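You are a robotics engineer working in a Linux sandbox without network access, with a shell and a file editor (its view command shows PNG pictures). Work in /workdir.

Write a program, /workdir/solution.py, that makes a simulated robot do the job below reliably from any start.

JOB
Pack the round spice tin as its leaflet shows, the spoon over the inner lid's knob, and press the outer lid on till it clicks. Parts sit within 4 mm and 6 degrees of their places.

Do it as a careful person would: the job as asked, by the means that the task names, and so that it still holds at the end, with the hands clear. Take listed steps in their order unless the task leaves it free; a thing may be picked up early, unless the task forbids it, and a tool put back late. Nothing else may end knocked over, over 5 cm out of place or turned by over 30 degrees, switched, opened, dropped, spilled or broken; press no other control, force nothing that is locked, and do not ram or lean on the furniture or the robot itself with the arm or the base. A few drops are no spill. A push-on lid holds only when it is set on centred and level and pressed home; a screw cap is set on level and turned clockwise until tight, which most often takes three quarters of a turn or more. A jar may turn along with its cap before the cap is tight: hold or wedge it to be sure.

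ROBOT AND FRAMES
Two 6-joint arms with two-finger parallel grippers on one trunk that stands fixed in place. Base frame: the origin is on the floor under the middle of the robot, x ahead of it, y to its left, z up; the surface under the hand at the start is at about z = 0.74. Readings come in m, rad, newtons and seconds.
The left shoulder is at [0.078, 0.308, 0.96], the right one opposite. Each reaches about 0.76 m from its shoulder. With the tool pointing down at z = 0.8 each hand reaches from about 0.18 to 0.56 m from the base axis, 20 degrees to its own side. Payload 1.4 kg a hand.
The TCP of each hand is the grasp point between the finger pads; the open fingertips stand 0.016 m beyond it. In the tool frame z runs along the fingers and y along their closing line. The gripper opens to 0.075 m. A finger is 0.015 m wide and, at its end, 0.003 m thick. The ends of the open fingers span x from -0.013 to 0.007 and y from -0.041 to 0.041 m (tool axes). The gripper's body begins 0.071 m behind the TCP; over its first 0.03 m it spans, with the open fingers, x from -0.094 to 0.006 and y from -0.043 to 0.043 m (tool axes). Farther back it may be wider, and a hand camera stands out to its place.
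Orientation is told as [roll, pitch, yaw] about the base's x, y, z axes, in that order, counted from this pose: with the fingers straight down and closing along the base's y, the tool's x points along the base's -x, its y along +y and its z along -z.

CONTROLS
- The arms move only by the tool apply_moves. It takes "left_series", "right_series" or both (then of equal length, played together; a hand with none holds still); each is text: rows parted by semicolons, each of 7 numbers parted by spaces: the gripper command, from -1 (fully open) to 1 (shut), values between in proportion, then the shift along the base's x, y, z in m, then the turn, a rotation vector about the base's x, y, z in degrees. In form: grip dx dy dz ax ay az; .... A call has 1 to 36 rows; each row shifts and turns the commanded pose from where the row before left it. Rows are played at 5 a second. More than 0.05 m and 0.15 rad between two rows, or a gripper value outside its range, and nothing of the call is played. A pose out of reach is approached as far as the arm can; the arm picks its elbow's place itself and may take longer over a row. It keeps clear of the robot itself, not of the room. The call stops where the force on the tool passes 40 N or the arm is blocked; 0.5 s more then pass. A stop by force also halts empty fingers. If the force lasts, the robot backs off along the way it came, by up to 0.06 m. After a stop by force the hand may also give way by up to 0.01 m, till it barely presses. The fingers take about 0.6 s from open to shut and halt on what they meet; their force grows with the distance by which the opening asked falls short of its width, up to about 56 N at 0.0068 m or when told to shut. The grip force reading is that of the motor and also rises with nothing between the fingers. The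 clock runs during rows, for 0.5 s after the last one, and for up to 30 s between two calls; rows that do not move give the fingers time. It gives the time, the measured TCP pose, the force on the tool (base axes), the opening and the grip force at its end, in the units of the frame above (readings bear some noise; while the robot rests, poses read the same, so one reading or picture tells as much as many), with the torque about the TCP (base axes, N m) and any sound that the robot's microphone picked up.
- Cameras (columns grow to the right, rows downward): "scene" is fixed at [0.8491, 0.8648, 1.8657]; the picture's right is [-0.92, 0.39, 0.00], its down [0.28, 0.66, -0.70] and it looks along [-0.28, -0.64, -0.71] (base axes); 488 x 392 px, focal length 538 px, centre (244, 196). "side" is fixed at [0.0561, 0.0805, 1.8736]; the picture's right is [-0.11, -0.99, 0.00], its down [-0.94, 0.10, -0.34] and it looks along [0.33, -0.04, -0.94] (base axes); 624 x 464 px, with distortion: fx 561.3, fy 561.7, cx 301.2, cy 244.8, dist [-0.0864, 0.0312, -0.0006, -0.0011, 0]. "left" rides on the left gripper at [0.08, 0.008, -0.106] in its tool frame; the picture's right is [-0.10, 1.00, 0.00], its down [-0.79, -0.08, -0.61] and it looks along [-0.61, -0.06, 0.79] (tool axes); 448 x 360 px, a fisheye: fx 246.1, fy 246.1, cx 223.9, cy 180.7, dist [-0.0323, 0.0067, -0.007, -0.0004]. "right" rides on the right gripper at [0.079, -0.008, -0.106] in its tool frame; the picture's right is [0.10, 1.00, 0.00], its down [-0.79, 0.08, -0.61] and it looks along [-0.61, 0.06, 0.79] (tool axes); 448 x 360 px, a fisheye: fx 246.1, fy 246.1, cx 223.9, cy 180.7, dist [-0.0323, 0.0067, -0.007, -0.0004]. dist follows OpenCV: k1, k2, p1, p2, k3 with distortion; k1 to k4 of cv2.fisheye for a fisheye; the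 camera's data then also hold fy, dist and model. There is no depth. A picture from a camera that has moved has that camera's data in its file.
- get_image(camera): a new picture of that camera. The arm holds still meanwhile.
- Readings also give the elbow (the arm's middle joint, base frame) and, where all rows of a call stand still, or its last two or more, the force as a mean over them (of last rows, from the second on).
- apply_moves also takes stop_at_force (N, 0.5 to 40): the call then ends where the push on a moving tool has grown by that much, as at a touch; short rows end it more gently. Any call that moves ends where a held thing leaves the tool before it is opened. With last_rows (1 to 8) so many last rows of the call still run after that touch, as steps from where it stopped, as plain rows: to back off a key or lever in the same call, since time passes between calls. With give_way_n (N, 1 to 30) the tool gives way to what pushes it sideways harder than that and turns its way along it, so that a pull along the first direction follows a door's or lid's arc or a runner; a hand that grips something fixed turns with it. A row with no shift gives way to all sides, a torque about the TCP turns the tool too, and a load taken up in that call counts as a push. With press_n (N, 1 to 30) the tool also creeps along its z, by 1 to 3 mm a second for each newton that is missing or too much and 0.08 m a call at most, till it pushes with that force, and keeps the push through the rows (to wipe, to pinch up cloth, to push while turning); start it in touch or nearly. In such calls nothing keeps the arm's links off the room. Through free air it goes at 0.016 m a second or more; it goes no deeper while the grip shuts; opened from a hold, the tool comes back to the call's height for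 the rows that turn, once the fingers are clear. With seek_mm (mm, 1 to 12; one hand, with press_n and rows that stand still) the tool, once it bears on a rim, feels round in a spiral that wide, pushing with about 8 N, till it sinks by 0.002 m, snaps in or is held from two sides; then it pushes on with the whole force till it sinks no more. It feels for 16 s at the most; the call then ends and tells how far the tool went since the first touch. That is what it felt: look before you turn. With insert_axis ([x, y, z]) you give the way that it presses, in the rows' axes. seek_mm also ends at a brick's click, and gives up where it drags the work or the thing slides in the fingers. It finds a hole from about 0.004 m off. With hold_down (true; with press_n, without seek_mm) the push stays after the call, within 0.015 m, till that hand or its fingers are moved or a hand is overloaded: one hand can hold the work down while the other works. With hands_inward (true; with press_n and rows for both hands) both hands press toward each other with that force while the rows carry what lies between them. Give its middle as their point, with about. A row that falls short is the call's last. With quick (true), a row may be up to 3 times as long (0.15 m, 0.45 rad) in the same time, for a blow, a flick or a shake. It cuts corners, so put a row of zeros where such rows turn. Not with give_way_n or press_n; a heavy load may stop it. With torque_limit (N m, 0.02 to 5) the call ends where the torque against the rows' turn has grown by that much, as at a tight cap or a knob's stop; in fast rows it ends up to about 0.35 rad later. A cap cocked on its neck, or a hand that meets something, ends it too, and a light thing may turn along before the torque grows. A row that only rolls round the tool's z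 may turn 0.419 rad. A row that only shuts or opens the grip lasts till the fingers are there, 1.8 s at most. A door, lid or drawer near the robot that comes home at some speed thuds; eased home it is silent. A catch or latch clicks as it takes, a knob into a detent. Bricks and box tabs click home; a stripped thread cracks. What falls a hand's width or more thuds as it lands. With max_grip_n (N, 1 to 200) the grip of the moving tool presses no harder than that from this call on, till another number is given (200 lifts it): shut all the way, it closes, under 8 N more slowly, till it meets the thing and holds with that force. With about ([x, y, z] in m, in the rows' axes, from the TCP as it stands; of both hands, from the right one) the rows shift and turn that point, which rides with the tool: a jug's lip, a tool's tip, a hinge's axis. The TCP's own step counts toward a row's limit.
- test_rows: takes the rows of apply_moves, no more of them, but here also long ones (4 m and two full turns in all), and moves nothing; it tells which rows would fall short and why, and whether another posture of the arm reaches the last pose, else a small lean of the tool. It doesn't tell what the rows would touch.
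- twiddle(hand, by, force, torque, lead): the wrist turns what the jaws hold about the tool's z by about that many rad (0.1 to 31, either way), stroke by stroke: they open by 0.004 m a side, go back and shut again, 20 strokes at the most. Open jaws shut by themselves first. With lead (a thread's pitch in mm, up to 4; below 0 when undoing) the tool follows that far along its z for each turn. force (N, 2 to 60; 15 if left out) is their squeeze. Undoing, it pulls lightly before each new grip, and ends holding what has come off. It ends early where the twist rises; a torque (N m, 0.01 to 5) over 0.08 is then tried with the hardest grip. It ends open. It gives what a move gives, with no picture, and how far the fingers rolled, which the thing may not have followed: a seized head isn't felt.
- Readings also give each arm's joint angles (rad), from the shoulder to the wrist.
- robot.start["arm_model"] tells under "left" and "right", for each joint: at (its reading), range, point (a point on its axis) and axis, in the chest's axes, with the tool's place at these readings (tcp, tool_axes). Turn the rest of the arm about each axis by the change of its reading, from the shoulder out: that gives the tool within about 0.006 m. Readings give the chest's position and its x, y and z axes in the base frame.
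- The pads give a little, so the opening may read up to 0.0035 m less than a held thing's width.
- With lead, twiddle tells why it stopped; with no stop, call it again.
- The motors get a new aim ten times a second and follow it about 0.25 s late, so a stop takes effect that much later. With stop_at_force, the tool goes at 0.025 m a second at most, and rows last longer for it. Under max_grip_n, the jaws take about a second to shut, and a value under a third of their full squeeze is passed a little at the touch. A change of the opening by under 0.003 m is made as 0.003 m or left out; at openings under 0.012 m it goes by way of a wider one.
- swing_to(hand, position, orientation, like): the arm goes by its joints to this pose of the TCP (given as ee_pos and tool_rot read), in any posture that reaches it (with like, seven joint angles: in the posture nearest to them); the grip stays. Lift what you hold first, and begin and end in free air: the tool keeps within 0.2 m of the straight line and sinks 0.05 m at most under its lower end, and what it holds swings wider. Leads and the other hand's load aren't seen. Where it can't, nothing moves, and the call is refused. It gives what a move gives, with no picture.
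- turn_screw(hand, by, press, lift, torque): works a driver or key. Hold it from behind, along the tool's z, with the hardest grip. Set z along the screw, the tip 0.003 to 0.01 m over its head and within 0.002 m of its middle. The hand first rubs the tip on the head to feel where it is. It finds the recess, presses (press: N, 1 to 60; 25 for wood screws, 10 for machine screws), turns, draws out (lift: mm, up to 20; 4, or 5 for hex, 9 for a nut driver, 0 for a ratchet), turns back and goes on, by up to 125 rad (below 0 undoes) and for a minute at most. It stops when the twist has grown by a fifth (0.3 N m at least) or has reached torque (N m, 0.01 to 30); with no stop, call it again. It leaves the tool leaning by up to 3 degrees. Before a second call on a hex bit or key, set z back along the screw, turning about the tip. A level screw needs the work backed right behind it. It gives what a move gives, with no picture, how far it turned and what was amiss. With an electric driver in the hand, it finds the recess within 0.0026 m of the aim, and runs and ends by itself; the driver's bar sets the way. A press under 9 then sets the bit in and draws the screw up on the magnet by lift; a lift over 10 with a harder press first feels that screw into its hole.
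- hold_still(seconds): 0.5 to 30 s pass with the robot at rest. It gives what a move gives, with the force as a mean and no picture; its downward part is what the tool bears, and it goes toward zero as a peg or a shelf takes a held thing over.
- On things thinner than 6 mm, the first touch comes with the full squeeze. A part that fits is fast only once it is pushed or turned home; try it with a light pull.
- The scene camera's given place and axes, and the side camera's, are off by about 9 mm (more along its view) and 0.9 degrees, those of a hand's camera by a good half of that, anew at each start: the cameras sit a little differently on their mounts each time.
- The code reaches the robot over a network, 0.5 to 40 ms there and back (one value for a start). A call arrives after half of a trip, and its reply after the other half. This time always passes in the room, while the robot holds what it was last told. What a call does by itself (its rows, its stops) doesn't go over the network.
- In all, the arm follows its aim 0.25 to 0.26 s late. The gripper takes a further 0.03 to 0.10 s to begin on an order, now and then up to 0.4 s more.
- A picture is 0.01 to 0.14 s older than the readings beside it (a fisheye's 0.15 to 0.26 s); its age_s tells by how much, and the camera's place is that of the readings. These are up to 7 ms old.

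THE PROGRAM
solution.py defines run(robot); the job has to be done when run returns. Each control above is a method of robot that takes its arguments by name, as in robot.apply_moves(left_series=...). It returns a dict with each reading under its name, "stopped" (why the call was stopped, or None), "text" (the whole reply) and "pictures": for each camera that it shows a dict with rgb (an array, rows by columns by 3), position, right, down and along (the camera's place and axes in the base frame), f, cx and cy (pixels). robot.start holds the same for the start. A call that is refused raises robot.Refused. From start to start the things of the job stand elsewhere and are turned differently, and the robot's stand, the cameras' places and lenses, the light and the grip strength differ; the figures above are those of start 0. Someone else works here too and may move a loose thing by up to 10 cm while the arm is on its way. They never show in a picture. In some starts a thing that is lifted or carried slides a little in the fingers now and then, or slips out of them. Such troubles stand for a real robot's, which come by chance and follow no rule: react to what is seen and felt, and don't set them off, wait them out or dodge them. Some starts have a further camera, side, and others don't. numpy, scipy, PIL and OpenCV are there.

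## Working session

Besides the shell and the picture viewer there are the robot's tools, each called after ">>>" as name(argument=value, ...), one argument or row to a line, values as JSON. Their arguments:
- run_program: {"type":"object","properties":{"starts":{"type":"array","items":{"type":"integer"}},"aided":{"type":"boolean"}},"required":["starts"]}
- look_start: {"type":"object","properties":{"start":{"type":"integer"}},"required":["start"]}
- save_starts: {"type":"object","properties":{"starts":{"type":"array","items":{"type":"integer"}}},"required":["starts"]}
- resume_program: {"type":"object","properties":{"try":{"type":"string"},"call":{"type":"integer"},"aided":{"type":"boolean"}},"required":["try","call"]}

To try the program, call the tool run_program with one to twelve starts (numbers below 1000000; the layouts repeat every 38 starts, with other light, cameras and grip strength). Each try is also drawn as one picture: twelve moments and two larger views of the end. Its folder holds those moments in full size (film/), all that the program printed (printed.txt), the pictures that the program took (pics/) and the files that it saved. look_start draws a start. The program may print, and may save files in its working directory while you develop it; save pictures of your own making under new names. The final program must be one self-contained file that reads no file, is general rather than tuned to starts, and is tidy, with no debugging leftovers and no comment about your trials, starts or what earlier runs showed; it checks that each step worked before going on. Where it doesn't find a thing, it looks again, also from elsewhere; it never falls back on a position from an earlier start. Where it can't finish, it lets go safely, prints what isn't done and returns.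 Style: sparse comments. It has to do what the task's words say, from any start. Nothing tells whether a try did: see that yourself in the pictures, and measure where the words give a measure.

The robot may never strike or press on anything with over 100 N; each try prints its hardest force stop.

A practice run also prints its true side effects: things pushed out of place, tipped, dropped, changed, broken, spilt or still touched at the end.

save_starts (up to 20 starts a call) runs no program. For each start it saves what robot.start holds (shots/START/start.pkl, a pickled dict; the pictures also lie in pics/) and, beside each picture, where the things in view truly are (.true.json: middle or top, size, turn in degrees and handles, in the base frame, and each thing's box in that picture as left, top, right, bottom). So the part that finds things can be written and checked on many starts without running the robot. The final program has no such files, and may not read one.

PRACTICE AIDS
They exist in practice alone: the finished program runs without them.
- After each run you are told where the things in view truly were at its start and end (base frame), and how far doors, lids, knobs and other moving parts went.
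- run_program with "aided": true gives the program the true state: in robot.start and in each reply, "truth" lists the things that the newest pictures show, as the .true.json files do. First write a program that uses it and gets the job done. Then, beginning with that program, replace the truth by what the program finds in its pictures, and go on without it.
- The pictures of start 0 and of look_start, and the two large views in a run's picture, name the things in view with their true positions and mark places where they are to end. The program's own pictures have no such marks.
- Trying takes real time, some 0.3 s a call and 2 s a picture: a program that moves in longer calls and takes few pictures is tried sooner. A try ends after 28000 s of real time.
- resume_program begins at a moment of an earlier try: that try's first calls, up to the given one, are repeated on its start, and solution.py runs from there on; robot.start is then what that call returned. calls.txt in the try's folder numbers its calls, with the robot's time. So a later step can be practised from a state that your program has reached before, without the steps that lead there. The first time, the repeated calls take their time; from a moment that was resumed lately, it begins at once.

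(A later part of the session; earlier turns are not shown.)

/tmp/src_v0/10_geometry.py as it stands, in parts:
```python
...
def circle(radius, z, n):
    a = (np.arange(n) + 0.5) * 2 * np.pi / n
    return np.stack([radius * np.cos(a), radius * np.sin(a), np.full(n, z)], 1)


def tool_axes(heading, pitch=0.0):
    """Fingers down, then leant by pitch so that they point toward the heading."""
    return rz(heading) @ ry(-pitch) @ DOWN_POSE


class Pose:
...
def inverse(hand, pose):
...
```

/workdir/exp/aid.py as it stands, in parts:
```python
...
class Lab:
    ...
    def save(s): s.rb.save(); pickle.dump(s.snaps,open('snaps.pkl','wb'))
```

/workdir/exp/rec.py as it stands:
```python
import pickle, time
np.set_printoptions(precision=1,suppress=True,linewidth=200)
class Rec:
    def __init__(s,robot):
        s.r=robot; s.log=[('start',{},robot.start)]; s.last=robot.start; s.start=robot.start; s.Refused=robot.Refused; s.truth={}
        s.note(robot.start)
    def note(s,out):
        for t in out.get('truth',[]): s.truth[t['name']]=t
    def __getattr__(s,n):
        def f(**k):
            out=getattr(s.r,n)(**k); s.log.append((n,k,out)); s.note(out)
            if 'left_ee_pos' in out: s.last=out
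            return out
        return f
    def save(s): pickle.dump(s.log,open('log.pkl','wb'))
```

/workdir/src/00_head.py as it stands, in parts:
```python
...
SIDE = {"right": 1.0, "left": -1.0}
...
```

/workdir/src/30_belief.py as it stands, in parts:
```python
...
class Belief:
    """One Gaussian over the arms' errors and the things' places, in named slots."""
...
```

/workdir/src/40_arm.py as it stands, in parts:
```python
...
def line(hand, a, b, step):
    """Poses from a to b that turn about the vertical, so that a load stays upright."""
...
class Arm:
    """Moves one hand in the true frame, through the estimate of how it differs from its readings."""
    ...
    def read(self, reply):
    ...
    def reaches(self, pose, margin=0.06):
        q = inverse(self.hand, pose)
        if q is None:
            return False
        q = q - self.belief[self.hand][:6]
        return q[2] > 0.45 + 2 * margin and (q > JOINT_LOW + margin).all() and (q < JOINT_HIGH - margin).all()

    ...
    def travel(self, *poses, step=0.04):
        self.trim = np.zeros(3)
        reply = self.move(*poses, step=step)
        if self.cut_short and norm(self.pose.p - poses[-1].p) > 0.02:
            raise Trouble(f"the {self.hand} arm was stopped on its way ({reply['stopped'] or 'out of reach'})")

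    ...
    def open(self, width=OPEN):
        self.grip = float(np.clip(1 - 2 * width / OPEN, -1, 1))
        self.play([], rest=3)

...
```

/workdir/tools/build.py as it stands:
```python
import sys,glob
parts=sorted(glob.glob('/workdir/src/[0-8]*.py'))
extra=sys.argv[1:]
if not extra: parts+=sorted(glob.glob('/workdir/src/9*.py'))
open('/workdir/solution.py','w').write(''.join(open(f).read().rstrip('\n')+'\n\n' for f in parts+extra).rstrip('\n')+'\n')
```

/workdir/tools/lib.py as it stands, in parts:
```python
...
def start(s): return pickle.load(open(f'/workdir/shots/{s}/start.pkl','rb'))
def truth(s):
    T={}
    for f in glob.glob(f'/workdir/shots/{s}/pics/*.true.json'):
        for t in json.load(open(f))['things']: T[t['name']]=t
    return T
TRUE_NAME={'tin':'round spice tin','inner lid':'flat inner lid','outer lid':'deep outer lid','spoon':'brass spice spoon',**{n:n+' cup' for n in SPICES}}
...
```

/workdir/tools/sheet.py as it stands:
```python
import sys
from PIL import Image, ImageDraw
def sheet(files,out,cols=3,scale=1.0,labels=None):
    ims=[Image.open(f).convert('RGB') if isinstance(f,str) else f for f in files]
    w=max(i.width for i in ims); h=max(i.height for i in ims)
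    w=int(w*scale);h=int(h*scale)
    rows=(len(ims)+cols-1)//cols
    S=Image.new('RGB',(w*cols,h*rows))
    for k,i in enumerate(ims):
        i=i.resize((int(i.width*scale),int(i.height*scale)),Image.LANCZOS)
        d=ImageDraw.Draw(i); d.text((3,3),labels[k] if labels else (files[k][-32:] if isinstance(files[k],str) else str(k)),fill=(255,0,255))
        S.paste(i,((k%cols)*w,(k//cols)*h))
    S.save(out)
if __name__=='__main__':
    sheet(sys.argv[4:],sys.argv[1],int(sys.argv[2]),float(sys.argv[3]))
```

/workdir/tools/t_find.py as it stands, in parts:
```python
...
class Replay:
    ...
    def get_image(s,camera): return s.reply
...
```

```bash
cd /workdir && python3 tools/t_find.py 006_start7 -v | cut -c1-150; cp view/a.png view/b.png; python3 tools/t_find.py 006_start12 -v | cut -c1-150
```

```text
r 1.4s inner:1.00 outer:0.99 tin:0.95 turme:0.88 fenug:0.96 cumin:1.00 spoon:0.90
      [  0.  -3.  -5. -17.  41.  -9.] [12. 17. 18. 16. 13. 37.] tin [ 8.86 -7.39] [6.66 9.49]
r 0.4s tin:0.88 inner:1.00 outer:0.98 turme:0.83 fenug:1.00 cumin:1.00
      [ -0. -12.   3. -16.  38. -10.] [12. 14. 17. 15. 11. 18.] tin [ 7.24 -8.41] [5.19 7.38]
r 0.4s tin:0.95 inner:1.00 outer:0.82 spoon:0.70 turme:0.75 cumin:1.00
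      [ -0.   2.   1. -22.  28. -20.] [12. 10. 16. 13.  7. 14.] tin [10.19 -4.67] [4.82 6.03]
r 0.7s tin:0.99 outer:0.83 fenug:0.96 cumin:0.98 chill:1.00 spoon:0.60
      [  1.  -6.  15. -16.  18. -47.] [12.  8. 13. 12.  5.  9.] tin [ 3.44 -3.13] [3.64 5.75]
r 0.8s tin:0.64 outer:0.78 spoon:0.63 fenug:0.96 cumin:0.94 chill:0.79 coria:0.63
      [  2.  -6.  12. -14.  20. -43.] [12.  8. 13. 12.  4.  9.] tin [ 3.95 -2.99] [3.61 5.71]
r 0.7s tin:0.99 outer:0.85 spoon:0.30 fenug:0.92 cumin:0.98 chill:0.94 coria:0.66
      [  2.  -5.   8. -14.  22. -41.] [12.  8. 13. 12.  4.  9.] tin [ 4.91 -2.87] [3.59 5.7 ]
r 0.5s tin:0.93 inner:1.00 outer:0.92 spoon:0.67 turme:0.92
      [  3.  -9.   7. -11.  23. -41.] [11.  7. 13. 11.  4.  8.] tin [ 2.99 -3.83] [3.41 5.58]
r 0.9s tin:0.94 outer:0.77 fenug:0.90 cumin:0.96 chill:0.96 coria:0.25? salt:0.88
      [  3.  -5.   6. -15.  24. -39.] [11.  7. 11. 10.  4.  8.] tin [ 3.63 -4.02] [3.31 5.56]
l 1.3s tin:0.90 inner:1.00 outer:1.00 turme:0.85 fenug:1.00 cumin:1.00 chill:0.42 coria:0.08? salt:0.58 peppe:1.00
      [ 12. -11.  -5. -42.   5.  45.] [ 8. 13. 19. 15. 10. 15.] tin [ 6.68 -7.1 ] [2.4 3.6]
l 0.6s tin:0.80 inner:0.97 outer:0.46 spoon:0.61 turme:0.83 fenug:0.95 cumin:0.88 chill:0.90 coria:0.04? salt:0.52
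      [ 11.  -7.  -4. -52.   1.  34.] [ 8. 12. 16. 12.  9. 12.] tin [ 8.24 -9.83] [2.19 3.16]
l 0.7s tin:1.00 inner:1.00 spoon:0.50 turme:0.76 fenug:0.85 cumin:1.00 chill:0.88 coria:0.63 peppe:1.00 salt:0.81
      [ 15.  -3.  -9. -52.   8.  43.] [ 7. 10. 14. 11.  7. 11.] tin [  8.84 -10.47] [2.12 3.08]
l 0.6s tin:0.96 inner:1.00 outer:0.82 fenug:0.96 cumin:1.00 coria:0.79
      [ 17.   2. -15. -48.   7.  44.] [ 6.  9. 13. 10.  5.  9.] tin [  9.15 -10.73] [2.04 2.95]
l 0.6s tin:0.98 inner:1.00 outer:0.83 fenug:0.96 cumin:1.00 coria:0.75
      [ 17.   1. -14. -48.   8.  45.] [ 5.  9. 12. 10.  5.  9.] tin [  9.11 -10.66] [2.02 2.93]
l 0.6s tin:0.95 inner:1.00 outer:0.84 fenug:1.00 cumin:1.00 coria:0.75
      [ 17.   1. -14. -49.   9.  44.] [ 5.  9. 12. 10.  5.  9.] tin [  9.19 -10.63] [2.01 2.91]
l 0.4s tin:0.76 inner:1.00 outer:0.80 spoon:0.55 turme:0.88 fenug:0.81 cumin:0.92 chill:0.96 coria:0.50 peppe:0.98 salt:1.00
      [ 17.   3. -14. -51.   8.  46.] [ 5.  9. 11.  9.  5.  9.] tin [  9.11 -10.7 ] [1.99 2.89]
l 0.4s tin:0.79 inner:0.98 outer:0.94 spoon:0.50 turme:0.79 fenug:1.00 cumin:1.00 coria:0.48 peppe:1.00
      [ 17.   3. -13. -52.   9.  46.] [ 5.  8. 11.  9.  5.  9.] tin [  9.26 -10.67] [1.97 2.84]
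   tin [  9.26 -10.67]  
   inner lid [ 3.71 -7.43]  
   outer lid [  4.37 -12.83]  
   spoon [2.99 2.26]  -10.382554058025493
   turmeric [11.72 -6.51] [-0.4  1.1  1. ] 
   fenugreek [ 14.13 -10.64] [-0.5  -0.1   0.63] 
   cumin [15.82 -8.87] [-0.73  0.06 -0.09] 
   chilli [ 18.69 -10.79] [-0.62  0.55 -0.91] 
   coriander [ 16.63 -11.47] [-0.06 -0.02  0.  ] 
   pepper [15.25 -5.45] [-0.98 -0.48 -0.18] 
   salt [19.98 -7.6 ] [ 0.23 -0.29 -0.15] 
[[-13.4  -0.5  -0.5 -12.4  24.  -38.6]
 [  5.2   4.6   0.   -4.8  -3.6  -3.1]
 [  3.    2.9   1.6   2.2   0.2   4.5]
 [  0.    0.   -0.   -0.    0.    0. ]
 [ -1.2   0.6  -0.5   1.8  -6.   -1.3]
 [  1.6   0.5  -2.3   0.5  -6.   -0.1]]
[[ 17.3   2.9 -13.1 -51.8   9.   45.7]
 [  2.3   9.6  -4.9  -7.3  -0.2   1. ]
 [ -0.1   0.5   0.4  -0.4  -0.9   1.6]
 [  0.   -0.   -0.   -0.    0.   -0. ]
 [ -0.4   0.7  -1.4   2.8  -2.8  -2.4]
 [ -1.7  -0.4   0.    4.9  -3.6  -0.1]]
7 cups
r 0.9s inner:0.85 spoon:0.62
r 0.7s salt:0.85 fenug:0.85
r 1.0s inner:0.77 spoon:0.61 salt:1.00 fenug:0.81 chill:1.00 peppe:0.92 coria:0.60
r 0.7s salt:0.46 fenug:0.94 chill:1.00 peppe:0.98 coria:0.60
r 0.7s cup 1:0.44? fenug:0.94 chill:0.93 peppe:0.98 coria:0.56 salt:0.67
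r 0.7s fenug:0.94 chill:1.00 peppe:1.00 coria:0.67 salt:0.56
r 0.9s fenug:0.70 peppe:0.73 coria:0.60 salt:0.44? spoon:0.82
r 0.8s inner:0.62 spoon:0.00 fenug:0.18 chill:0.98 peppe:1.00 coria:0.54 salt:0.14? turme:0.65
l 1.8s inner:0.23 spoon:0.78 fenug:0.84 chill:0.77 peppe:0.75 coria:0.48 salt:1.00 turme:0.95 cumin:0.96
l 0.6s fenug:0.56 chill:0.62 peppe:0.94 coria:0.93 salt:0.56 cumin:1.00
l 1.0s inner:0.00 chill:0.74 peppe:1.00 coria:1.00 salt:0.88 turme:0.67 cumin:0.94 spoon:0.77
l 1.0s inner:1.00 spoon:0.76 fenug:0.83 salt:1.00 tin:0.87
      [ 13.   9. -13.  46. -21.  17.] [ 7.  9. 13. 12.  7. 10.] tin [-15.02  -7.12] [2.51 3.59]
l 0.4s tin:0.86 inner:1.00 spoon:0.93 fenug:0.73 salt:1.00
      [ 12.   8. -13.  47. -20.  19.] [ 7.  9. 13. 11.  7.  9.] tin [-15.31  -6.78] [2.44 3.5 ]
l 0.4s tin:0.88 inner:1.00 spoon:0.88 fenug:0.83 salt:1.00
      [ 12.   8. -13.  46. -19.  20.] [ 7.  9. 13. 11.  7.  9.] tin [-15.39  -7.04] [2.41 3.46]
l 0.5s tin:0.91 inner:0.97 spoon:0.87 fenug:0.71 chill:0.75 peppe:1.00 coria:0.96 salt:0.79 turme:0.71 cumin:0.92
      [ 11.   9.  -8.  39. -19.  15.] [ 6.  8. 10. 10.  7.  9.] tin [-15.03  -7.4 ] [2.36 3.4 ]
l 0.6s tin:0.83 inner:0.96 fenug:0.75 salt:1.00 outer:0.82
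      [ 12.   5.  -6.  41. -21.  16.] [ 6.  8. 10.  9.  6.  9.] tin [-14.9   -7.28] [2.35 3.36]
   tin [-14.9   -7.28]  
   inner lid [-16.48  -9.93]  
   outer lid [-17.57  -4.93]  
   spoon [-18.04 -10.1 ]  1.4204023244343378
   fenugreek [-15.83  -6.58] [-0.5  -0.04  0.61] 
   chilli [-12.15  -5.82] [-0.7   0.65 -0.94] 
   pepper [-11.56  -3.38] [-0.96 -0.42 -0.15] 
   coriander [-11.75  -6.09] [-0.21 -0.06  0.05] 
   salt [-13.44  -6.35] [ 0.18 -0.44 -0.16] 
   turmeric [-14.67  -6.88] [-0.3   0.78  0.66] 
   cumin [-13.02  -5.82] [-0.49  0.06 -0.05] 
[[22.9  4.6 31.5  2.4 51.3 21.5]
 [ 0.4 -7.4 -1.6  4.8 -7.3  5.7]
 [ 0.6 -0.9  1.2  0.7  2.8 -0.6]
 [-0.   0.   0.  -0.  -0.   0. ]
 [-1.3 -0.3  4.2  2.6  1.9  1.4]
 [-0.6 -0.3 -4.  12.7  7.3  0.2]]
[[ 11.7   4.9  -6.3  40.7 -20.6  15.7]
 [-13.3   0.4  -3.3  -8.6  -4.3 -19.3]
 [  1.   -1.9  -0.5  -0.4   0.2  -0.9]
 [ -0.   -0.    0.    0.   -0.    0. ]
 [  3.1  -0.2  -0.1  -7.    1.8  -0.8]
 [  0.6   0.3   2.4   0.7  -0.4  -0.1]]
7 cups
```

View /workdir/view/a.png

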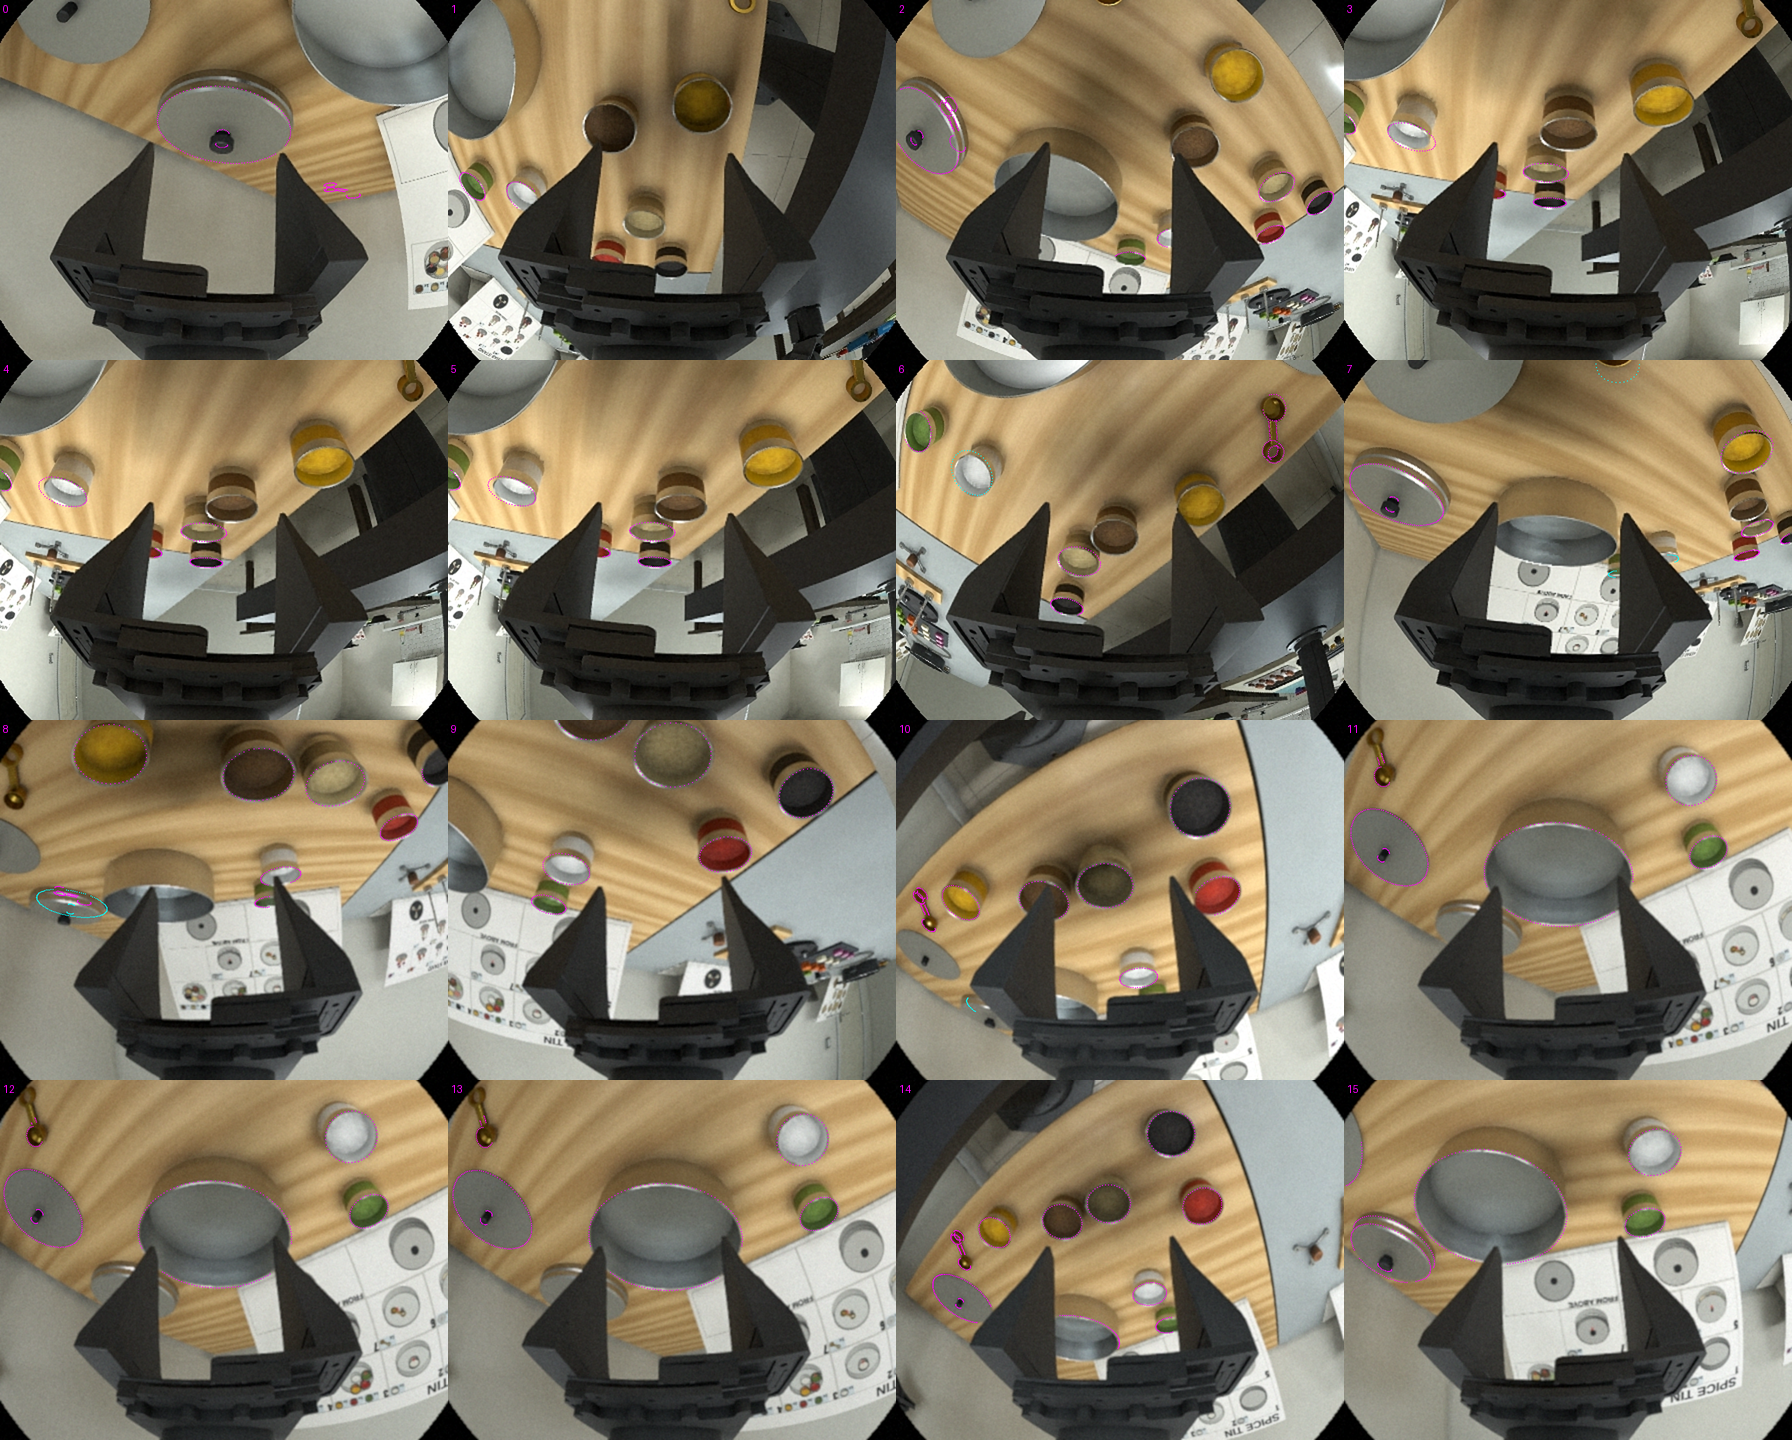

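```bash
cd /workdir && python3 - <<'E'
import sys; sys.path.insert(0,'tools')
from lib import *
im=np.full((1000,1300,3),255,np.uint8)
px=lambda x,y:(int(650-y*1100),int(950-x*1100))
col={'tin':(0,0,0),'inner lid':(0,150,255),'outer lid':(0,0,255),'spoon':(255,150,0)}
P={}
for s in range(38):
    T=truth(s); st=start(s)
    for n,tn in TRUE_NAME.items():
        if tn in T:
            c=T[tn]['centre']; P.setdefault(n if n in col else 'cup',[]).append(c[:2]); cv2.circle(im,px(*c[:2]),4 if n not in col else 7,col.get(n,(0,170,0)),-1)
    for n,t in T.items():
        if 'leaflet' in n: P.setdefault('leaf',[]).append(t['centre'][:2]+[t['yaw']]); cv2.circle(im,px(*t['centre'][:2]),5,(255,0,255),2)
    P.setdefault('L',[]).append(st['left_ee_pos']); P.setdefault('R',[]).append(st['right_ee_pos'])
    for k in 'LR': cv2.drawMarker(im,px(*P[k][-1][:2]),(255,0,0))
for k,v in P.items(): print(k,len(v),np.min(v,0),np.max(v,0))
for x in np.arange(0,.9,.1): cv2.line(im,px(x,-.6),px(x,.6),(200,200,200))
for y in np.arange(-.5,.6,.1): cv2.line(im,px(0,y),px(.85,y),(200,200,200))
for y in(-.3,.3): cv2.circle(im,px(.06,y),10,(0,0,0),2); cv2.circle(im,px(.06,y),int(.55*1100),(150,150,150),1)
Image.fromarray(im).resize((910,700),Image.LANCZOS).save('view/a.png')
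print(list(truth(0)))
E
```

```text
tin 38 [ 0.33 -0.21] [ 0.56 -0.04]
inner lid 38 [ 0.23 -0.47] [ 0.43 -0.28]
outer lid 38 [ 0.47 -0.47] [ 0.73 -0.29]
spoon 38 [ 0.2  -0.25] [0.64 0.23]
cup 266 [ 0.19 -0.25] [0.73 0.31]
L 38 [0.27 0.02 0.96] [0.32 0.45 1.01]
R 38 [ 0.27 -0.31  0.96] [ 0.37 -0.14  1.03]
leaf 2 [  0.71  -0.07 -94.  ] [  0.74  -0.01 -88.  ]
['round spice tin', 'salt cup', 'turmeric cup', 'chilli cup', 'fenugreek cup', 'cumin cup', 'coriander cup', 'pepper cup', 'flat inner lid', 'brass spice spoon', 'deep outer lid', 'upright skewer', 'three-armed handle', 'skewer peg board']
```

View /workdir/view/a.png

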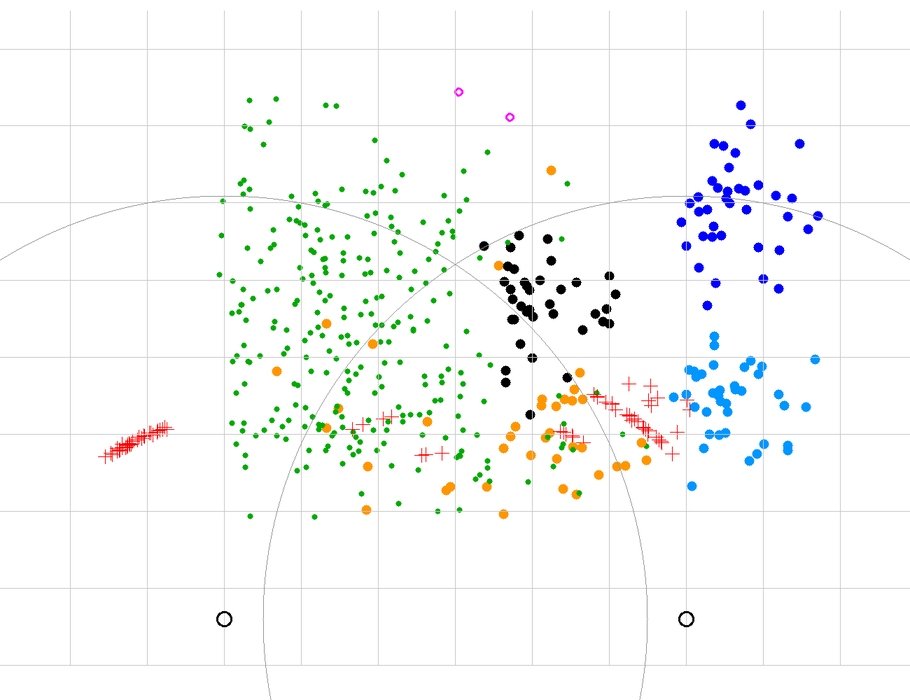

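```bash
cd /workdir && cat > exp/e4.py <<'E'
PARK={'left':Pose([.28,.43,.98],tool_axes(.5)),'right':Pose([.28,-.40,.98],tool_axes(-.4))}
VANT={'left':[(.30,.14,.99,-10,0),(.42,.16,.97,0,5),(.56,.20,.95,0,18),(.48,.04,.96,-30,10),(.32,.02,.99,-70,0)],
      'right':[(.40,-.25,.98,0,0),(.29,-.26,.99,0,0),(.55,-.35,.95,0,18),(.48,-.14,.96,25,10),(.31,-.06,.99,10,0)]}
def run(robot):
    rb=Rec(robot); B=Belief(); A={h:Arm(rb,B,h) for h in SIDE}
    try:
        A['left'].travel(PARK['left'])
        for h in ('right','left'):
            for x,y,z,hd,pt in VANT[h]:
                p=Pose([x,y,z],tool_axes(np.radians(hd),np.radians(pt)))
                if not A[h].reaches(p): print('no reach',h,x,y,np.round(inverse(h,p),2))
                A[h].travel(p); rb.get_image(camera=h)
            A[h].travel(PARK[h])
    finally: rb.save()
E
python3 - <<'E'
import sys; sys.path.insert(0,'/workdir/tools')
from lib import *
exec(open('/workdir/exp/e4.py').read())
for h in VANT:
    for x,y,z,hd,pt in VANT[h]: print(h,x,y,inverse(h,Pose([x,y,z],tool_axes(np.radians(hd),np.radians(pt)))))
    print(inverse(h,PARK[h]))
E
python3 tools/build.py exp/rec.py exp/e4.py
```

```text
left 0.3 0.14 [0.53 0.22 1.54 1.38 1.57 0.36]
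left 0.42 0.16 [0.35 0.55 1.16 1.36 1.6  0.34]
left 0.56 0.2 [0.2  1.   0.44 1.39 1.63 0.19]
left 0.48 0.04 None
left 0.32 0.02 [ 0.86  0.64  0.94  1.56  1.57 -0.36]
[-0.53  0.1   1.72  1.32  1.57 -0.03]
right 0.4 -0.25 [0.13 0.46 1.26 1.42 1.57 0.13]
right 0.29 -0.26 [0.14 0.02 1.77 1.36 1.57 0.14]
right 0.55 -0.35 [-0.1   0.82  0.78  1.23  1.54 -0.1 ]
right 0.48 -0.14 [ 0.37  0.78  0.81  1.38  1.56 -0.07]
right 0.31 -0.06 [0.7  0.45 1.24 1.46 1.57 0.53]
[-0.42  0.05  1.77  1.32  1.57 -0.02]
```

```bash
cd /workdir && python3 - <<'E'
s=open('exp/e4.py').read()
s=s.replace("(.56,.20,.95,0,18),(.48,.04,.96,-30,10),(.32,.02,.99,-70,0)","(.55,.20,.95,0,22),(.46,.05,.95,-30,15),(.31,.03,.97,-70,5)")
open('exp/e4.py','w').write(s)
import sys; sys.path.insert(0,'/workdir/tools')
from lib import *
exec(s)
for h in VANT:
    for x,y,z,hd,pt in VANT[h]: print(h,x,y,inverse(h,Pose([x,y,z],tool_axes(np.radians(hd),np.radians(pt)))))
E
python3 tools/build.py exp/rec.py exp/e4.py
```

```text
left 0.3 0.14 [0.53 0.22 1.54 1.38 1.57 0.36]
left 0.42 0.16 [0.35 0.55 1.16 1.36 1.6  0.34]
left 0.55 0.2 [0.21 0.76 0.89 1.11 1.65 0.2 ]
left 0.46 0.05 [0.56 0.77 0.87 1.24 1.58 0.03]
left 0.31 0.03 [ 0.85  0.46  1.28  1.32  1.54 -0.37]
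right 0.4 -0.25 [0.13 0.46 1.26 1.42 1.57 0.13]
right 0.29 -0.26 [0.14 0.02 1.77 1.36 1.57 0.14]
right 0.55 -0.35 [-0.1   0.82  0.78  1.23  1.54 -0.1 ]
right 0.48 -0.14 [ 0.37  0.78  0.81  1.38  1.56 -0.07]
right 0.31 -0.06 [0.7  0.45 1.24 1.46 1.57 0.53]
```

>>> run_program(
  starts=[1,3,5,9,12,14,17,23,26,30],
  aided=true,
)

```text
start 1: the program ran to its end; ended at 29 s after 23 calls; force stops 0; side effects: none; picture: runs/010_start1/film.png
truly, at the start (base frame, m): round spice tin middle [0.446, -0.192, 0.768], turned -78.0 degrees; salt cup middle [0.359, 0.143, 0.761], turned 87.0 degrees; turmeric cup middle [0.328, 0.033, 0.761], turned 90.0 degrees; chilli cup middle [0.571, 0.195, 0.761], turned 98.0 degrees; fenugreek cup middle [0.563, 0.003, 0.761], turned 47.0 degrees; cumin cup middle [0.463, 0.144, 0.761], turned -113.0 degrees; coriander cup middle [0.434, 0.054, 0.761], turned 69.0 degrees; pepper cup middle [0.284, -0.249, 0.761], turned 23.0 degrees; flat inner lid middle [0.397, -0.468, 0.751], turned -90.0 degrees; brass spice spoon middle [0.229, -0.14, 0.747], turned -13.0 degrees; deep outer lid middle [0.606, -0.438, 0.765], turned -3.0 degrees; upright skewer middle [0.525, 0.465, 0.82], turned -90.0 degrees; three-armed handle middle [0.587, 0.34, 0.756], turned -90.0 degrees; upright skewer middle [0.595, 0.465, 0.82], turned -90.0 degrees; skewer peg board middle [0.595, 0.465, 0.751], turned -90.0 degrees; upright skewer middle [0.665, 0.465, 0.82], turned -90.0 degrees
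truly, at the end (base frame, m): round spice tin middle [0.446, -0.192, 0.768], turned -78.0 degrees; salt cup middle [0.359, 0.143, 0.761], turned 87.0 degrees; turmeric cup middle [0.328, 0.033, 0.761], turned 90.0 degrees; chilli cup middle [0.571, 0.195, 0.761], turned 98.0 degrees; fenugreek cup middle [0.563, 0.003, 0.761], turned 47.0 degrees; cumin cup middle [0.463, 0.144, 0.761], turned -113.0 degrees; coriander cup middle [0.434, 0.054, 0.761], turned 69.0 degrees; pepper cup middle [0.284, -0.249, 0.761], turned 23.0 degrees; flat inner lid middle [0.397, -0.468, 0.751], turned -90.0 degrees; brass spice spoon middle [0.229, -0.14, 0.747], turned -13.0 degrees; deep outer lid middle [0.606, -0.438, 0.765], turned -3.0 degrees; upright skewer middle [0.525, 0.465, 0.82], turned -90.0 degrees; upright skewer middle [0.595, 0.465, 0.82], turned -90.0 degrees; three-armed handle middle [0.587, 0.34, 0.756], turned -90.0 degrees; skewer peg board middle [0.595, 0.465, 0.751], turned -90.0 degrees; upright skewer middle [0.665, 0.465, 0.82], turned -90.0 degrees

start 3: the program ran to its end; ended at 29 s after 23 calls; force stops 0; side effects: none; picture: runs/010_start3/film.png
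truly, at the start (base frame, m): round spice tin middle [0.544, -0.038, 0.768], turned -93.0 degrees; salt cup middle [0.384, 0.009, 0.761], turned 151.0 degrees; turmeric cup middle [0.353, -0.184, 0.761], turned -144.0 degrees; chilli cup middle [0.459, 0.28, 0.761], turned -160.0 degrees; fenugreek cup middle [0.552, 0.175, 0.761], turned -37.0 degrees; cumin cup middle [0.353, 0.284, 0.761], turned 179.0 degrees; coriander cup middle [0.279, 0.168, 0.761], turned 46.0 degrees; pepper cup middle [0.272, -0.006, 0.761], turned -30.0 degrees; flat inner lid middle [0.362, -0.363, 0.751], turned -133.0 degrees; brass spice spoon middle [0.443, 0.167, 0.747], turned -85.0 degrees; deep outer lid middle [0.62, -0.341, 0.765], turned 16.0 degrees
truly, at the end (base frame, m): round spice tin middle [0.544, -0.038, 0.768], turned -93.0 degrees; salt cup middle [0.384, 0.009, 0.761], turned 151.0 degrees; turmeric cup middle [0.353, -0.184, 0.761], turned -144.0 degrees; chilli cup middle [0.459, 0.28, 0.761], turned -160.0 degrees; fenugreek cup middle [0.552, 0.175, 0.761], turned -37.0 degrees; cumin cup middle [0.353, 0.284, 0.761], turned 179.0 degrees; coriander cup middle [0.279, 0.168, 0.761], turned 46.0 degrees; pepper cup middle [0.272, -0.006, 0.761], turned -30.0 degrees; flat inner lid middle [0.362, -0.363, 0.751], turned -133.0 degrees; brass spice spoon middle [0.443, 0.167, 0.747], turned -85.0 degrees; deep outer lid middle [0.62, -0.341, 0.765], turned 16.0 degrees; upright skewer middle [0.575, 0.565, 0.82], turned -90.0 degrees; three-armed handle middle [0.637, 0.44, 0.756], turned -90.0 degrees; upright skewer middle [0.645, 0.565, 0.82], turned -90.0 degrees

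start 5: the program ran to its end; ended at 30 s after 23 calls; force stops 0; side effects: none; picture: runs/010_start5/film.png
truly, at the start (base frame, m): round spice tin middle [0.443, -0.2, 0.768], turned -96.0 degrees; salt cup middle [0.42, 0.086, 0.761], turned -4.0 degrees; turmeric cup middle [0.241, -0.027, 0.761], turned 56.0 degrees; chilli cup middle [0.516, 0.169, 0.761], turned -2.0 degrees; fenugreek cup middle [0.529, -0.032, 0.761], turned 107.0 degrees; cumin cup middle [0.381, 0.187, 0.761], turned -119.0 degrees; coriander cup middle [0.365, -0.01, 0.761], turned -70.0 degrees; pepper cup middle [0.288, 0.092, 0.761], turned 67.0 degrees; flat inner lid middle [0.351, -0.42, 0.751], turned -94.0 degrees; brass spice spoon middle [0.266, -0.249, 0.747], turned -130.0 degrees; deep outer lid middle [0.583, -0.471, 0.765], turned -22.0 degrees
truly, at the end (base frame, m): round spice tin middle [0.443, -0.2, 0.768], turned -96.0 degrees; salt cup middle [0.42, 0.086, 0.761], turned -4.0 degrees; turmeric cup middle [0.241, -0.027, 0.761], turned 56.0 degrees; chilli cup middle [0.516, 0.169, 0.761], turned -2.0 degrees; fenugreek cup middle [0.529, -0.032, 0.761], turned 107.0 degrees; cumin cup middle [0.381, 0.187, 0.761], turned -119.0 degrees; coriander cup middle [0.365, -0.01, 0.761], turned -70.0 degrees; pepper cup middle [0.288, 0.092, 0.761], turned 67.0 degrees; flat inner lid middle [0.351, -0.42, 0.751], turned -94.0 degrees; brass spice spoon middle [0.266, -0.249, 0.747], turned -130.0 degrees; deep outer lid middle [0.583, -0.471, 0.765], turned -22.0 degrees; upright skewer middle [0.525, 0.465, 0.82], turned -90.0 degrees; upright skewer middle [0.595, 0.465, 0.82], turned -90.0 degrees; three-armed handle middle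 [0.587, 0.34, 0.756], turned -90.0 degrees; skewer peg board middle [0.595, 0.465, 0.751], turned -90.0 degrees; upright skewer middle [0.665, 0.465, 0.82], turned -90.0 degrees

start 9: the program ran to its end; ended at 29 s after 23 calls; force stops 0; side effects: none; picture: runs/010_start9/film.png
truly, at the start (base frame, m): round spice tin middle [0.475, -0.075, 0.768], turned -90.0 degrees; salt cup middle [0.334, 0.194, 0.761], turned 1.0 degrees; turmeric cup middle [0.305, -0.01, 0.761], turned -177.0 degrees; chilli cup middle [0.616, 0.078, 0.761], turned -71.0 degrees; fenugreek cup middle [0.51, 0.168, 0.761], turned -10.0 degrees; cumin cup middle [0.374, 0.099, 0.761], turned -109.0 degrees; coriander cup middle [0.7, 0.273, 0.761], turned 83.0 degrees; pepper cup middle [0.602, 0.301, 0.761], turned -8.0 degrees; flat inner lid middle [0.381, -0.31, 0.751], turned -93.0 degrees; brass spice spoon middle [0.345, -0.142, 0.747], turned 109.0 degrees; deep outer lid middle [0.615, -0.354, 0.765], turned -96.0 degrees; upright skewer middle [0.575, 0.565, 0.82], turned -90.0 degrees; three-armed handle middle [0.637, 0.44, 0.756], turned -90.0 degrees; upright skewer middle [0.645, 0.565, 0.82], turned -90.0 degrees
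truly, at the end (base frame, m): round spice tin middle [0.475, -0.075, 0.768], turned -90.0 degrees; salt cup middle [0.334, 0.194, 0.761], turned 1.0 degrees; turmeric cup middle [0.305, -0.01, 0.761], turned -177.0 degrees; chilli cup middle [0.616, 0.078, 0.761], turned -71.0 degrees; fenugreek cup middle [0.51, 0.168, 0.761], turned -10.0 degrees; cumin cup middle [0.374, 0.099, 0.761], turned -109.0 degrees; coriander cup middle [0.7, 0.273, 0.761], turned 83.0 degrees; pepper cup middle [0.602, 0.301, 0.761], turned -8.0 degrees; flat inner lid middle [0.381, -0.31, 0.751], turned -93.0 degrees; brass spice spoon middle [0.345, -0.142, 0.747], turned 109.0 degrees; deep outer lid middle [0.615, -0.354, 0.765], turned -96.0 degrees; upright skewer middle [0.575, 0.565, 0.82], turned -90.0 degrees; three-armed handle middle [0.637, 0.44, 0.756], turned -90.0 degrees; upright skewer middle [0.645, 0.565, 0.82], turned -90.0 degrees

start 12: the program ran to its end; ended at 29 s after 23 calls; force stops 0; side effects: none; picture: runs/010_start12/film.png
truly, at the start (base frame, m): round spice tin middle [0.542, -0.072, 0.768], turned 176.0 degrees; salt cup middle [0.508, 0.117, 0.761], turned -63.0 degrees; turmeric cup middle [0.278, -0.009, 0.761], turned -179.0 degrees; chilli cup middle [0.401, 0.253, 0.761], turned 33.0 degrees; fenugreek cup middle [0.613, 0.106, 0.761], turned -169.0 degrees; cumin cup middle [0.367, 0.017, 0.761], turned -15.0 degrees; coriander cup middle [0.336, 0.153, 0.761], turned 106.0 degrees; pepper cup middle [0.298, 0.259, 0.761], turned 33.0 degrees; flat inner lid middle [0.348, -0.284, 0.751], turned 91.0 degrees; brass spice spoon middle [0.268, -0.132, 0.747], turned -36.0 degrees; deep outer lid middle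 [0.591, -0.328, 0.765], turned -111.0 degrees
truly, at the end (base frame, m): round spice tin middle [0.542, -0.072, 0.768], turned 176.0 degrees; salt cup middle [0.508, 0.117, 0.761], turned -63.0 degrees; turmeric cup middle [0.278, -0.009, 0.761], turned -179.0 degrees; chilli cup middle [0.401, 0.253, 0.761], turned 33.0 degrees; fenugreek cup middle [0.613, 0.106, 0.761], turned -169.0 degrees; cumin cup middle [0.367, 0.017, 0.761], turned -15.0 degrees; coriander cup middle [0.336, 0.153, 0.761], turned 106.0 degrees; pepper cup middle [0.298, 0.259, 0.761], turned 33.0 degrees; flat inner lid middle [0.348, -0.284, 0.751], turned 91.0 degrees; brass spice spoon middle [0.268, -0.132, 0.747], turned -36.0 degrees; deep outer lid middle [0.591, -0.328, 0.765], turned -111.0 degrees; upright skewer middle [0.575, 0.565, 0.82], turned -90.0 degrees; three-armed handle middle [0.637, 0.44, 0.756], turned -90.0 degrees; upright skewer middle [0.645, 0.565, 0.82], turned -90.0 degrees; skewer peg board middle [0.645, 0.565, 0.751], turned -90.0 degrees

start 14: the program ran to its end; ended at 28 s after 23 calls; force stops 0; side effects: none; picture: runs/010_start14/film.png
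truly, at the start (base frame, m): round spice tin middle [0.466, -0.086, 0.768], turned 6.0 degrees; salt cup middle [0.27, -0.002, 0.761], turned 88.0 degrees; turmeric cup middle [0.278, 0.125, 0.761], turned 117.0 degrees; chilli cup middle [0.618, 0.267, 0.761], turned 23.0 degrees; fenugreek cup middle [0.57, 0.082, 0.761], turned 80.0 degrees; cumin cup middle [0.516, 0.201, 0.761], turned 8.0 degrees; coriander cup middle [0.612, 0.181, 0.761], turned -8.0 degrees; pepper cup middle [0.37, 0.138, 0.761], turned -86.0 degrees; flat inner lid middle [0.329, -0.354, 0.751], turned -92.0 degrees; brass spice spoon middle [0.381, 0.231, 0.747], turned -135.0 degrees; deep outer lid middle [0.57, -0.336, 0.765], turned -94.0 degrees; upright skewer middle [0.575, 0.565, 0.82], turned -90.0 degrees; three-armed handle middle [0.637, 0.44, 0.756], turned -90.0 degrees; upright skewer middle [0.645, 0.565, 0.82], turned -90.0 degrees; skewer peg board middle [0.645, 0.565, 0.751], turned -90.0 degrees
truly, at the end (base frame, m): round spice tin middle [0.466, -0.086, 0.768], turned 6.0 degrees; salt cup middle [0.27, -0.002, 0.761], turned 88.0 degrees; turmeric cup middle [0.278, 0.125, 0.761], turned 117.0 degrees; chilli cup middle [0.618, 0.267, 0.761], turned 23.0 degrees; fenugreek cup middle [0.57, 0.082, 0.761], turned 80.0 degrees; cumin cup middle [0.516, 0.201, 0.761], turned 8.0 degrees; coriander cup middle [0.612, 0.181, 0.761], turned -8.0 degrees; pepper cup middle [0.37, 0.138, 0.761], turned -86.0 degrees; flat inner lid middle [0.329, -0.354, 0.751], turned -92.0 degrees; brass spice spoon middle [0.381, 0.231, 0.747], turned -135.0 degrees; deep outer lid middle [0.57, -0.336, 0.765], turned -94.0 degrees; upright skewer middle [0.575, 0.565,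 0.82], turned -90.0 degrees; three-armed handle middle [0.637, 0.44, 0.756], turned -90.0 degrees; upright skewer middle [0.645, 0.565, 0.82], turned -90.0 degrees

start 17: the program ran to its end; ended at 28 s after 23 calls; force stops 0; side effects: none; picture: runs/010_start17/film.png
truly, at the start (base frame, m): round spice tin middle [0.488, -0.072, 0.768], turned -96.0 degrees; salt cup middle [0.332, 0.231, 0.761], turned 16.0 degrees; turmeric cup middle [0.302, 0.132, 0.761], turned 76.0 degrees; chilli cup middle [0.676, 0.249, 0.761], turned -140.0 degrees; fenugreek cup middle [0.655, 0.089, 0.761], turned 80.0 degrees; cumin cup middle [0.486, 0.243, 0.761], turned 12.0 degrees; coriander cup middle [0.529, 0.124, 0.761], turned -163.0 degrees; pepper cup middle [0.426, 0.148, 0.761], turned -34.0 degrees; flat inner lid middle [0.39, -0.336, 0.751], turned -93.0 degrees; brass spice spoon middle [0.642, -0.125, 0.747], turned 99.0 degrees; deep outer lid middle [0.608, -0.316, 0.765], turned -84.0 degrees; upright skewer middle [0.625, 0.565, 0.82], turned -90.0 degrees
truly, at the end (base frame, m): round spice tin middle [0.488, -0.072, 0.768], turned -96.0 degrees; salt cup middle [0.332, 0.231, 0.761], turned 16.0 degrees; turmeric cup middle [0.302, 0.132, 0.761], turned 76.0 degrees; chilli cup middle [0.676, 0.249, 0.761], turned -140.0 degrees; fenugreek cup middle [0.655, 0.089, 0.761], turned 80.0 degrees; cumin cup middle [0.486, 0.243, 0.761], turned 12.0 degrees; coriander cup middle [0.529, 0.124, 0.761], turned -163.0 degrees; pepper cup middle [0.426, 0.148, 0.761], turned -34.0 degrees; flat inner lid middle [0.39, -0.336, 0.751], turned -93.0 degrees; brass spice spoon middle [0.642, -0.125, 0.747], turned 99.0 degrees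; deep outer lid middle [0.608, -0.316, 0.765], turned -84.0 degrees; upright skewer middle [0.625, 0.565, 0.82], turned -90.0 degrees

start 23: the program ran to its end; ended at 28 s after 23 calls; force stops 0; side effects: none; picture: runs/010_start23/film.png
truly, at the start (base frame, m): round spice tin middle [0.514, -0.077, 0.768], turned -10.0 degrees; salt cup middle [0.421, 0.195, 0.761], turned -77.0 degrees; turmeric cup middle [0.299, 0.042, 0.761], turned -105.0 degrees; chilli cup middle [0.602, 0.178, 0.761], turned -20.0 degrees; fenugreek cup middle [0.581, 0.083, 0.761], turned 87.0 degrees; cumin cup middle [0.311, 0.172, 0.761], turned 163.0 degrees; coriander cup middle [0.479, 0.095, 0.761], turned -129.0 degrees; pepper cup middle [0.314, 0.274, 0.761], turned -74.0 degrees; flat inner lid middle [0.335, -0.311, 0.751], turned -81.0 degrees; brass spice spoon middle [0.281, -0.063, 0.747], turned -23.0 degrees; deep outer lid middle [0.557, -0.322, 0.765], turned -94.0 degrees; upright skewer middle [0.575, 0.565, 0.82], turned -90.0 degrees; three-armed handle middle [0.637, 0.44, 0.756], turned -90.0 degrees; upright skewer middle [0.645, 0.565, 0.82], turned -90.0 degrees; skewer peg board middle [0.645, 0.565, 0.751], turned -90.0 degrees
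truly, at the end (base frame, m): round spice tin middle [0.514, -0.077, 0.768], turned -10.0 degrees; salt cup middle [0.421, 0.195, 0.761], turned -77.0 degrees; turmeric cup middle [0.299, 0.042, 0.761], turned -105.0 degrees; chilli cup middle [0.602, 0.178, 0.761], turned -20.0 degrees; fenugreek cup middle [0.581, 0.083, 0.761], turned 87.0 degrees; cumin cup middle [0.311, 0.172, 0.761], turned 163.0 degrees; coriander cup middle [0.479, 0.095, 0.761], turned -129.0 degrees; pepper cup middle [0.314, 0.274, 0.761], turned -74.0 degrees; flat inner lid middle [0.335, -0.311, 0.751], turned -81.0 degrees; brass spice spoon middle [0.281, -0.063, 0.747], turned -23.0 degrees; deep outer lid middle [0.557, -0.322, 0.765], turned -94.0 degrees; upright skewer middle [0.575, 0.565, 0.82], turned -90.0 degrees; three-armed handle middle [0.637, 0.44, 0.756], turned -90.0 degrees; upright skewer middle [0.645, 0.565, 0.82], turned -90.0 degrees

start 26: the program ran to its end; ended at 28 s after 23 calls; force stops 0; side effects: none; picture: runs/010_start26/film.png
truly, at the start (base frame, m): round spice tin middle [0.488, -0.138, 0.768], turned -3.0 degrees; salt cup middle [0.361, 0.095, 0.761], turned -87.0 degrees; turmeric cup middle [0.293, 0.22, 0.761], turned 179.0 degrees; chilli cup middle [0.513, 0.014, 0.761], turned -103.0 degrees; fenugreek cup middle [0.61, 0.014, 0.761], turned 77.0 degrees; cumin cup middle [0.484, 0.176, 0.761], turned -36.0 degrees; coriander cup middle [0.726, 0.154, 0.761], turned -22.0 degrees; pepper cup middle [0.595, 0.203, 0.761], turned -9.0 degrees; flat inner lid middle [0.34, -0.352, 0.751], turned -79.0 degrees; brass spice spoon middle [0.297, -0.072, 0.747], turned 82.0 degrees; deep outer lid middle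 [0.558, -0.346, 0.765], turned -89.0 degrees; upright skewer middle [0.575, 0.515, 0.82], turned -90.0 degrees; three-armed handle middle [0.637, 0.39, 0.756], turned -90.0 degrees; upright skewer middle [0.645, 0.515, 0.82], turned -90.0 degrees; skewer peg board middle [0.645, 0.515, 0.751], turned -90.0 degrees
truly, at the end (base frame, m): round spice tin middle [0.488, -0.138, 0.768], turned -3.0 degrees; salt cup middle [0.361, 0.095, 0.761], turned -87.0 degrees; turmeric cup middle [0.293, 0.22, 0.761], turned 179.0 degrees; chilli cup middle [0.513, 0.014, 0.761], turned -103.0 degrees; fenugreek cup middle [0.61, 0.014, 0.761], turned 77.0 degrees; cumin cup middle [0.484, 0.176, 0.761], turned -36.0 degrees; coriander cup middle [0.726, 0.154, 0.761], turned -22.0 degrees; pepper cup middle [0.595, 0.203, 0.761], turned -9.0 degrees; flat inner lid middle [0.34, -0.352, 0.751], turned -79.0 degrees; brass spice spoon middle [0.297, -0.072, 0.747], turned 82.0 degrees; deep outer lid middle [0.558, -0.346, 0.765], turned -89.0 degrees; upright skewer middle [0.575, 0.515, 0.82], turned -90.0 degrees; three-armed handle middle [0.637, 0.39, 0.756], turned -90.0 degrees; upright skewer middle [0.645, 0.515, 0.82], turned -90.0 degrees; skewer peg board middle [0.645, 0.515, 0.751], turned -90.0 degrees

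start 30: the program ran to its end; ended at 28 s after 23 calls; force stops 0; side effects: none; picture: runs/010_start30/film.png
truly, at the start (base frame, m): round spice tin middle [0.553, -0.12, 0.768], turned -66.0 degrees; salt cup middle [0.55, 0.079, 0.761], turned 172.0 degrees; turmeric cup middle [0.296, -0.12, 0.761], turned 175.0 degrees; chilli cup middle [0.452, 0.058, 0.761], turned -157.0 degrees; fenugreek cup middle [0.344, 0.019, 0.761], turned -16.0 degrees; cumin cup middle [0.473, 0.205, 0.761], turned -77.0 degrees; coriander cup middle [0.637, 0.069, 0.761], turned 33.0 degrees; pepper cup middle [0.363, 0.204, 0.761], turned 87.0 degrees; flat inner lid middle [0.388, -0.399, 0.751], turned -93.0 degrees; brass spice spoon middle [0.38, -0.162, 0.747], turned -83.0 degrees; deep outer lid middle [0.623, -0.394, 0.765], turned -84.0 degrees; upright skewer middle [0.625, 0.515, 0.82], turned -90.0 degrees; three-armed handle middle [0.687, 0.39, 0.756], turned -90.0 degrees
truly, at the end (base frame, m): round spice tin middle [0.553, -0.12, 0.768], turned -66.0 degrees; salt cup middle [0.55, 0.079, 0.761], turned 172.0 degrees; turmeric cup middle [0.296, -0.12, 0.761], turned 175.0 degrees; chilli cup middle [0.452, 0.058, 0.761], turned -157.0 degrees; fenugreek cup middle [0.344, 0.019, 0.761], turned -16.0 degrees; cumin cup middle [0.473, 0.205, 0.761], turned -77.0 degrees; coriander cup middle [0.637, 0.069, 0.761], turned 33.0 degrees; pepper cup middle [0.363, 0.204, 0.761], turned 87.0 degrees; flat inner lid middle [0.388, -0.399, 0.751], turned -93.0 degrees; brass spice spoon middle [0.38, -0.162, 0.747], turned -83.0 degrees; deep outer lid middle [0.623, -0.394, 0.765], turned -84.0 degrees; upright skewer middle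 [0.625, 0.515, 0.82], turned -90.0 degrees
```

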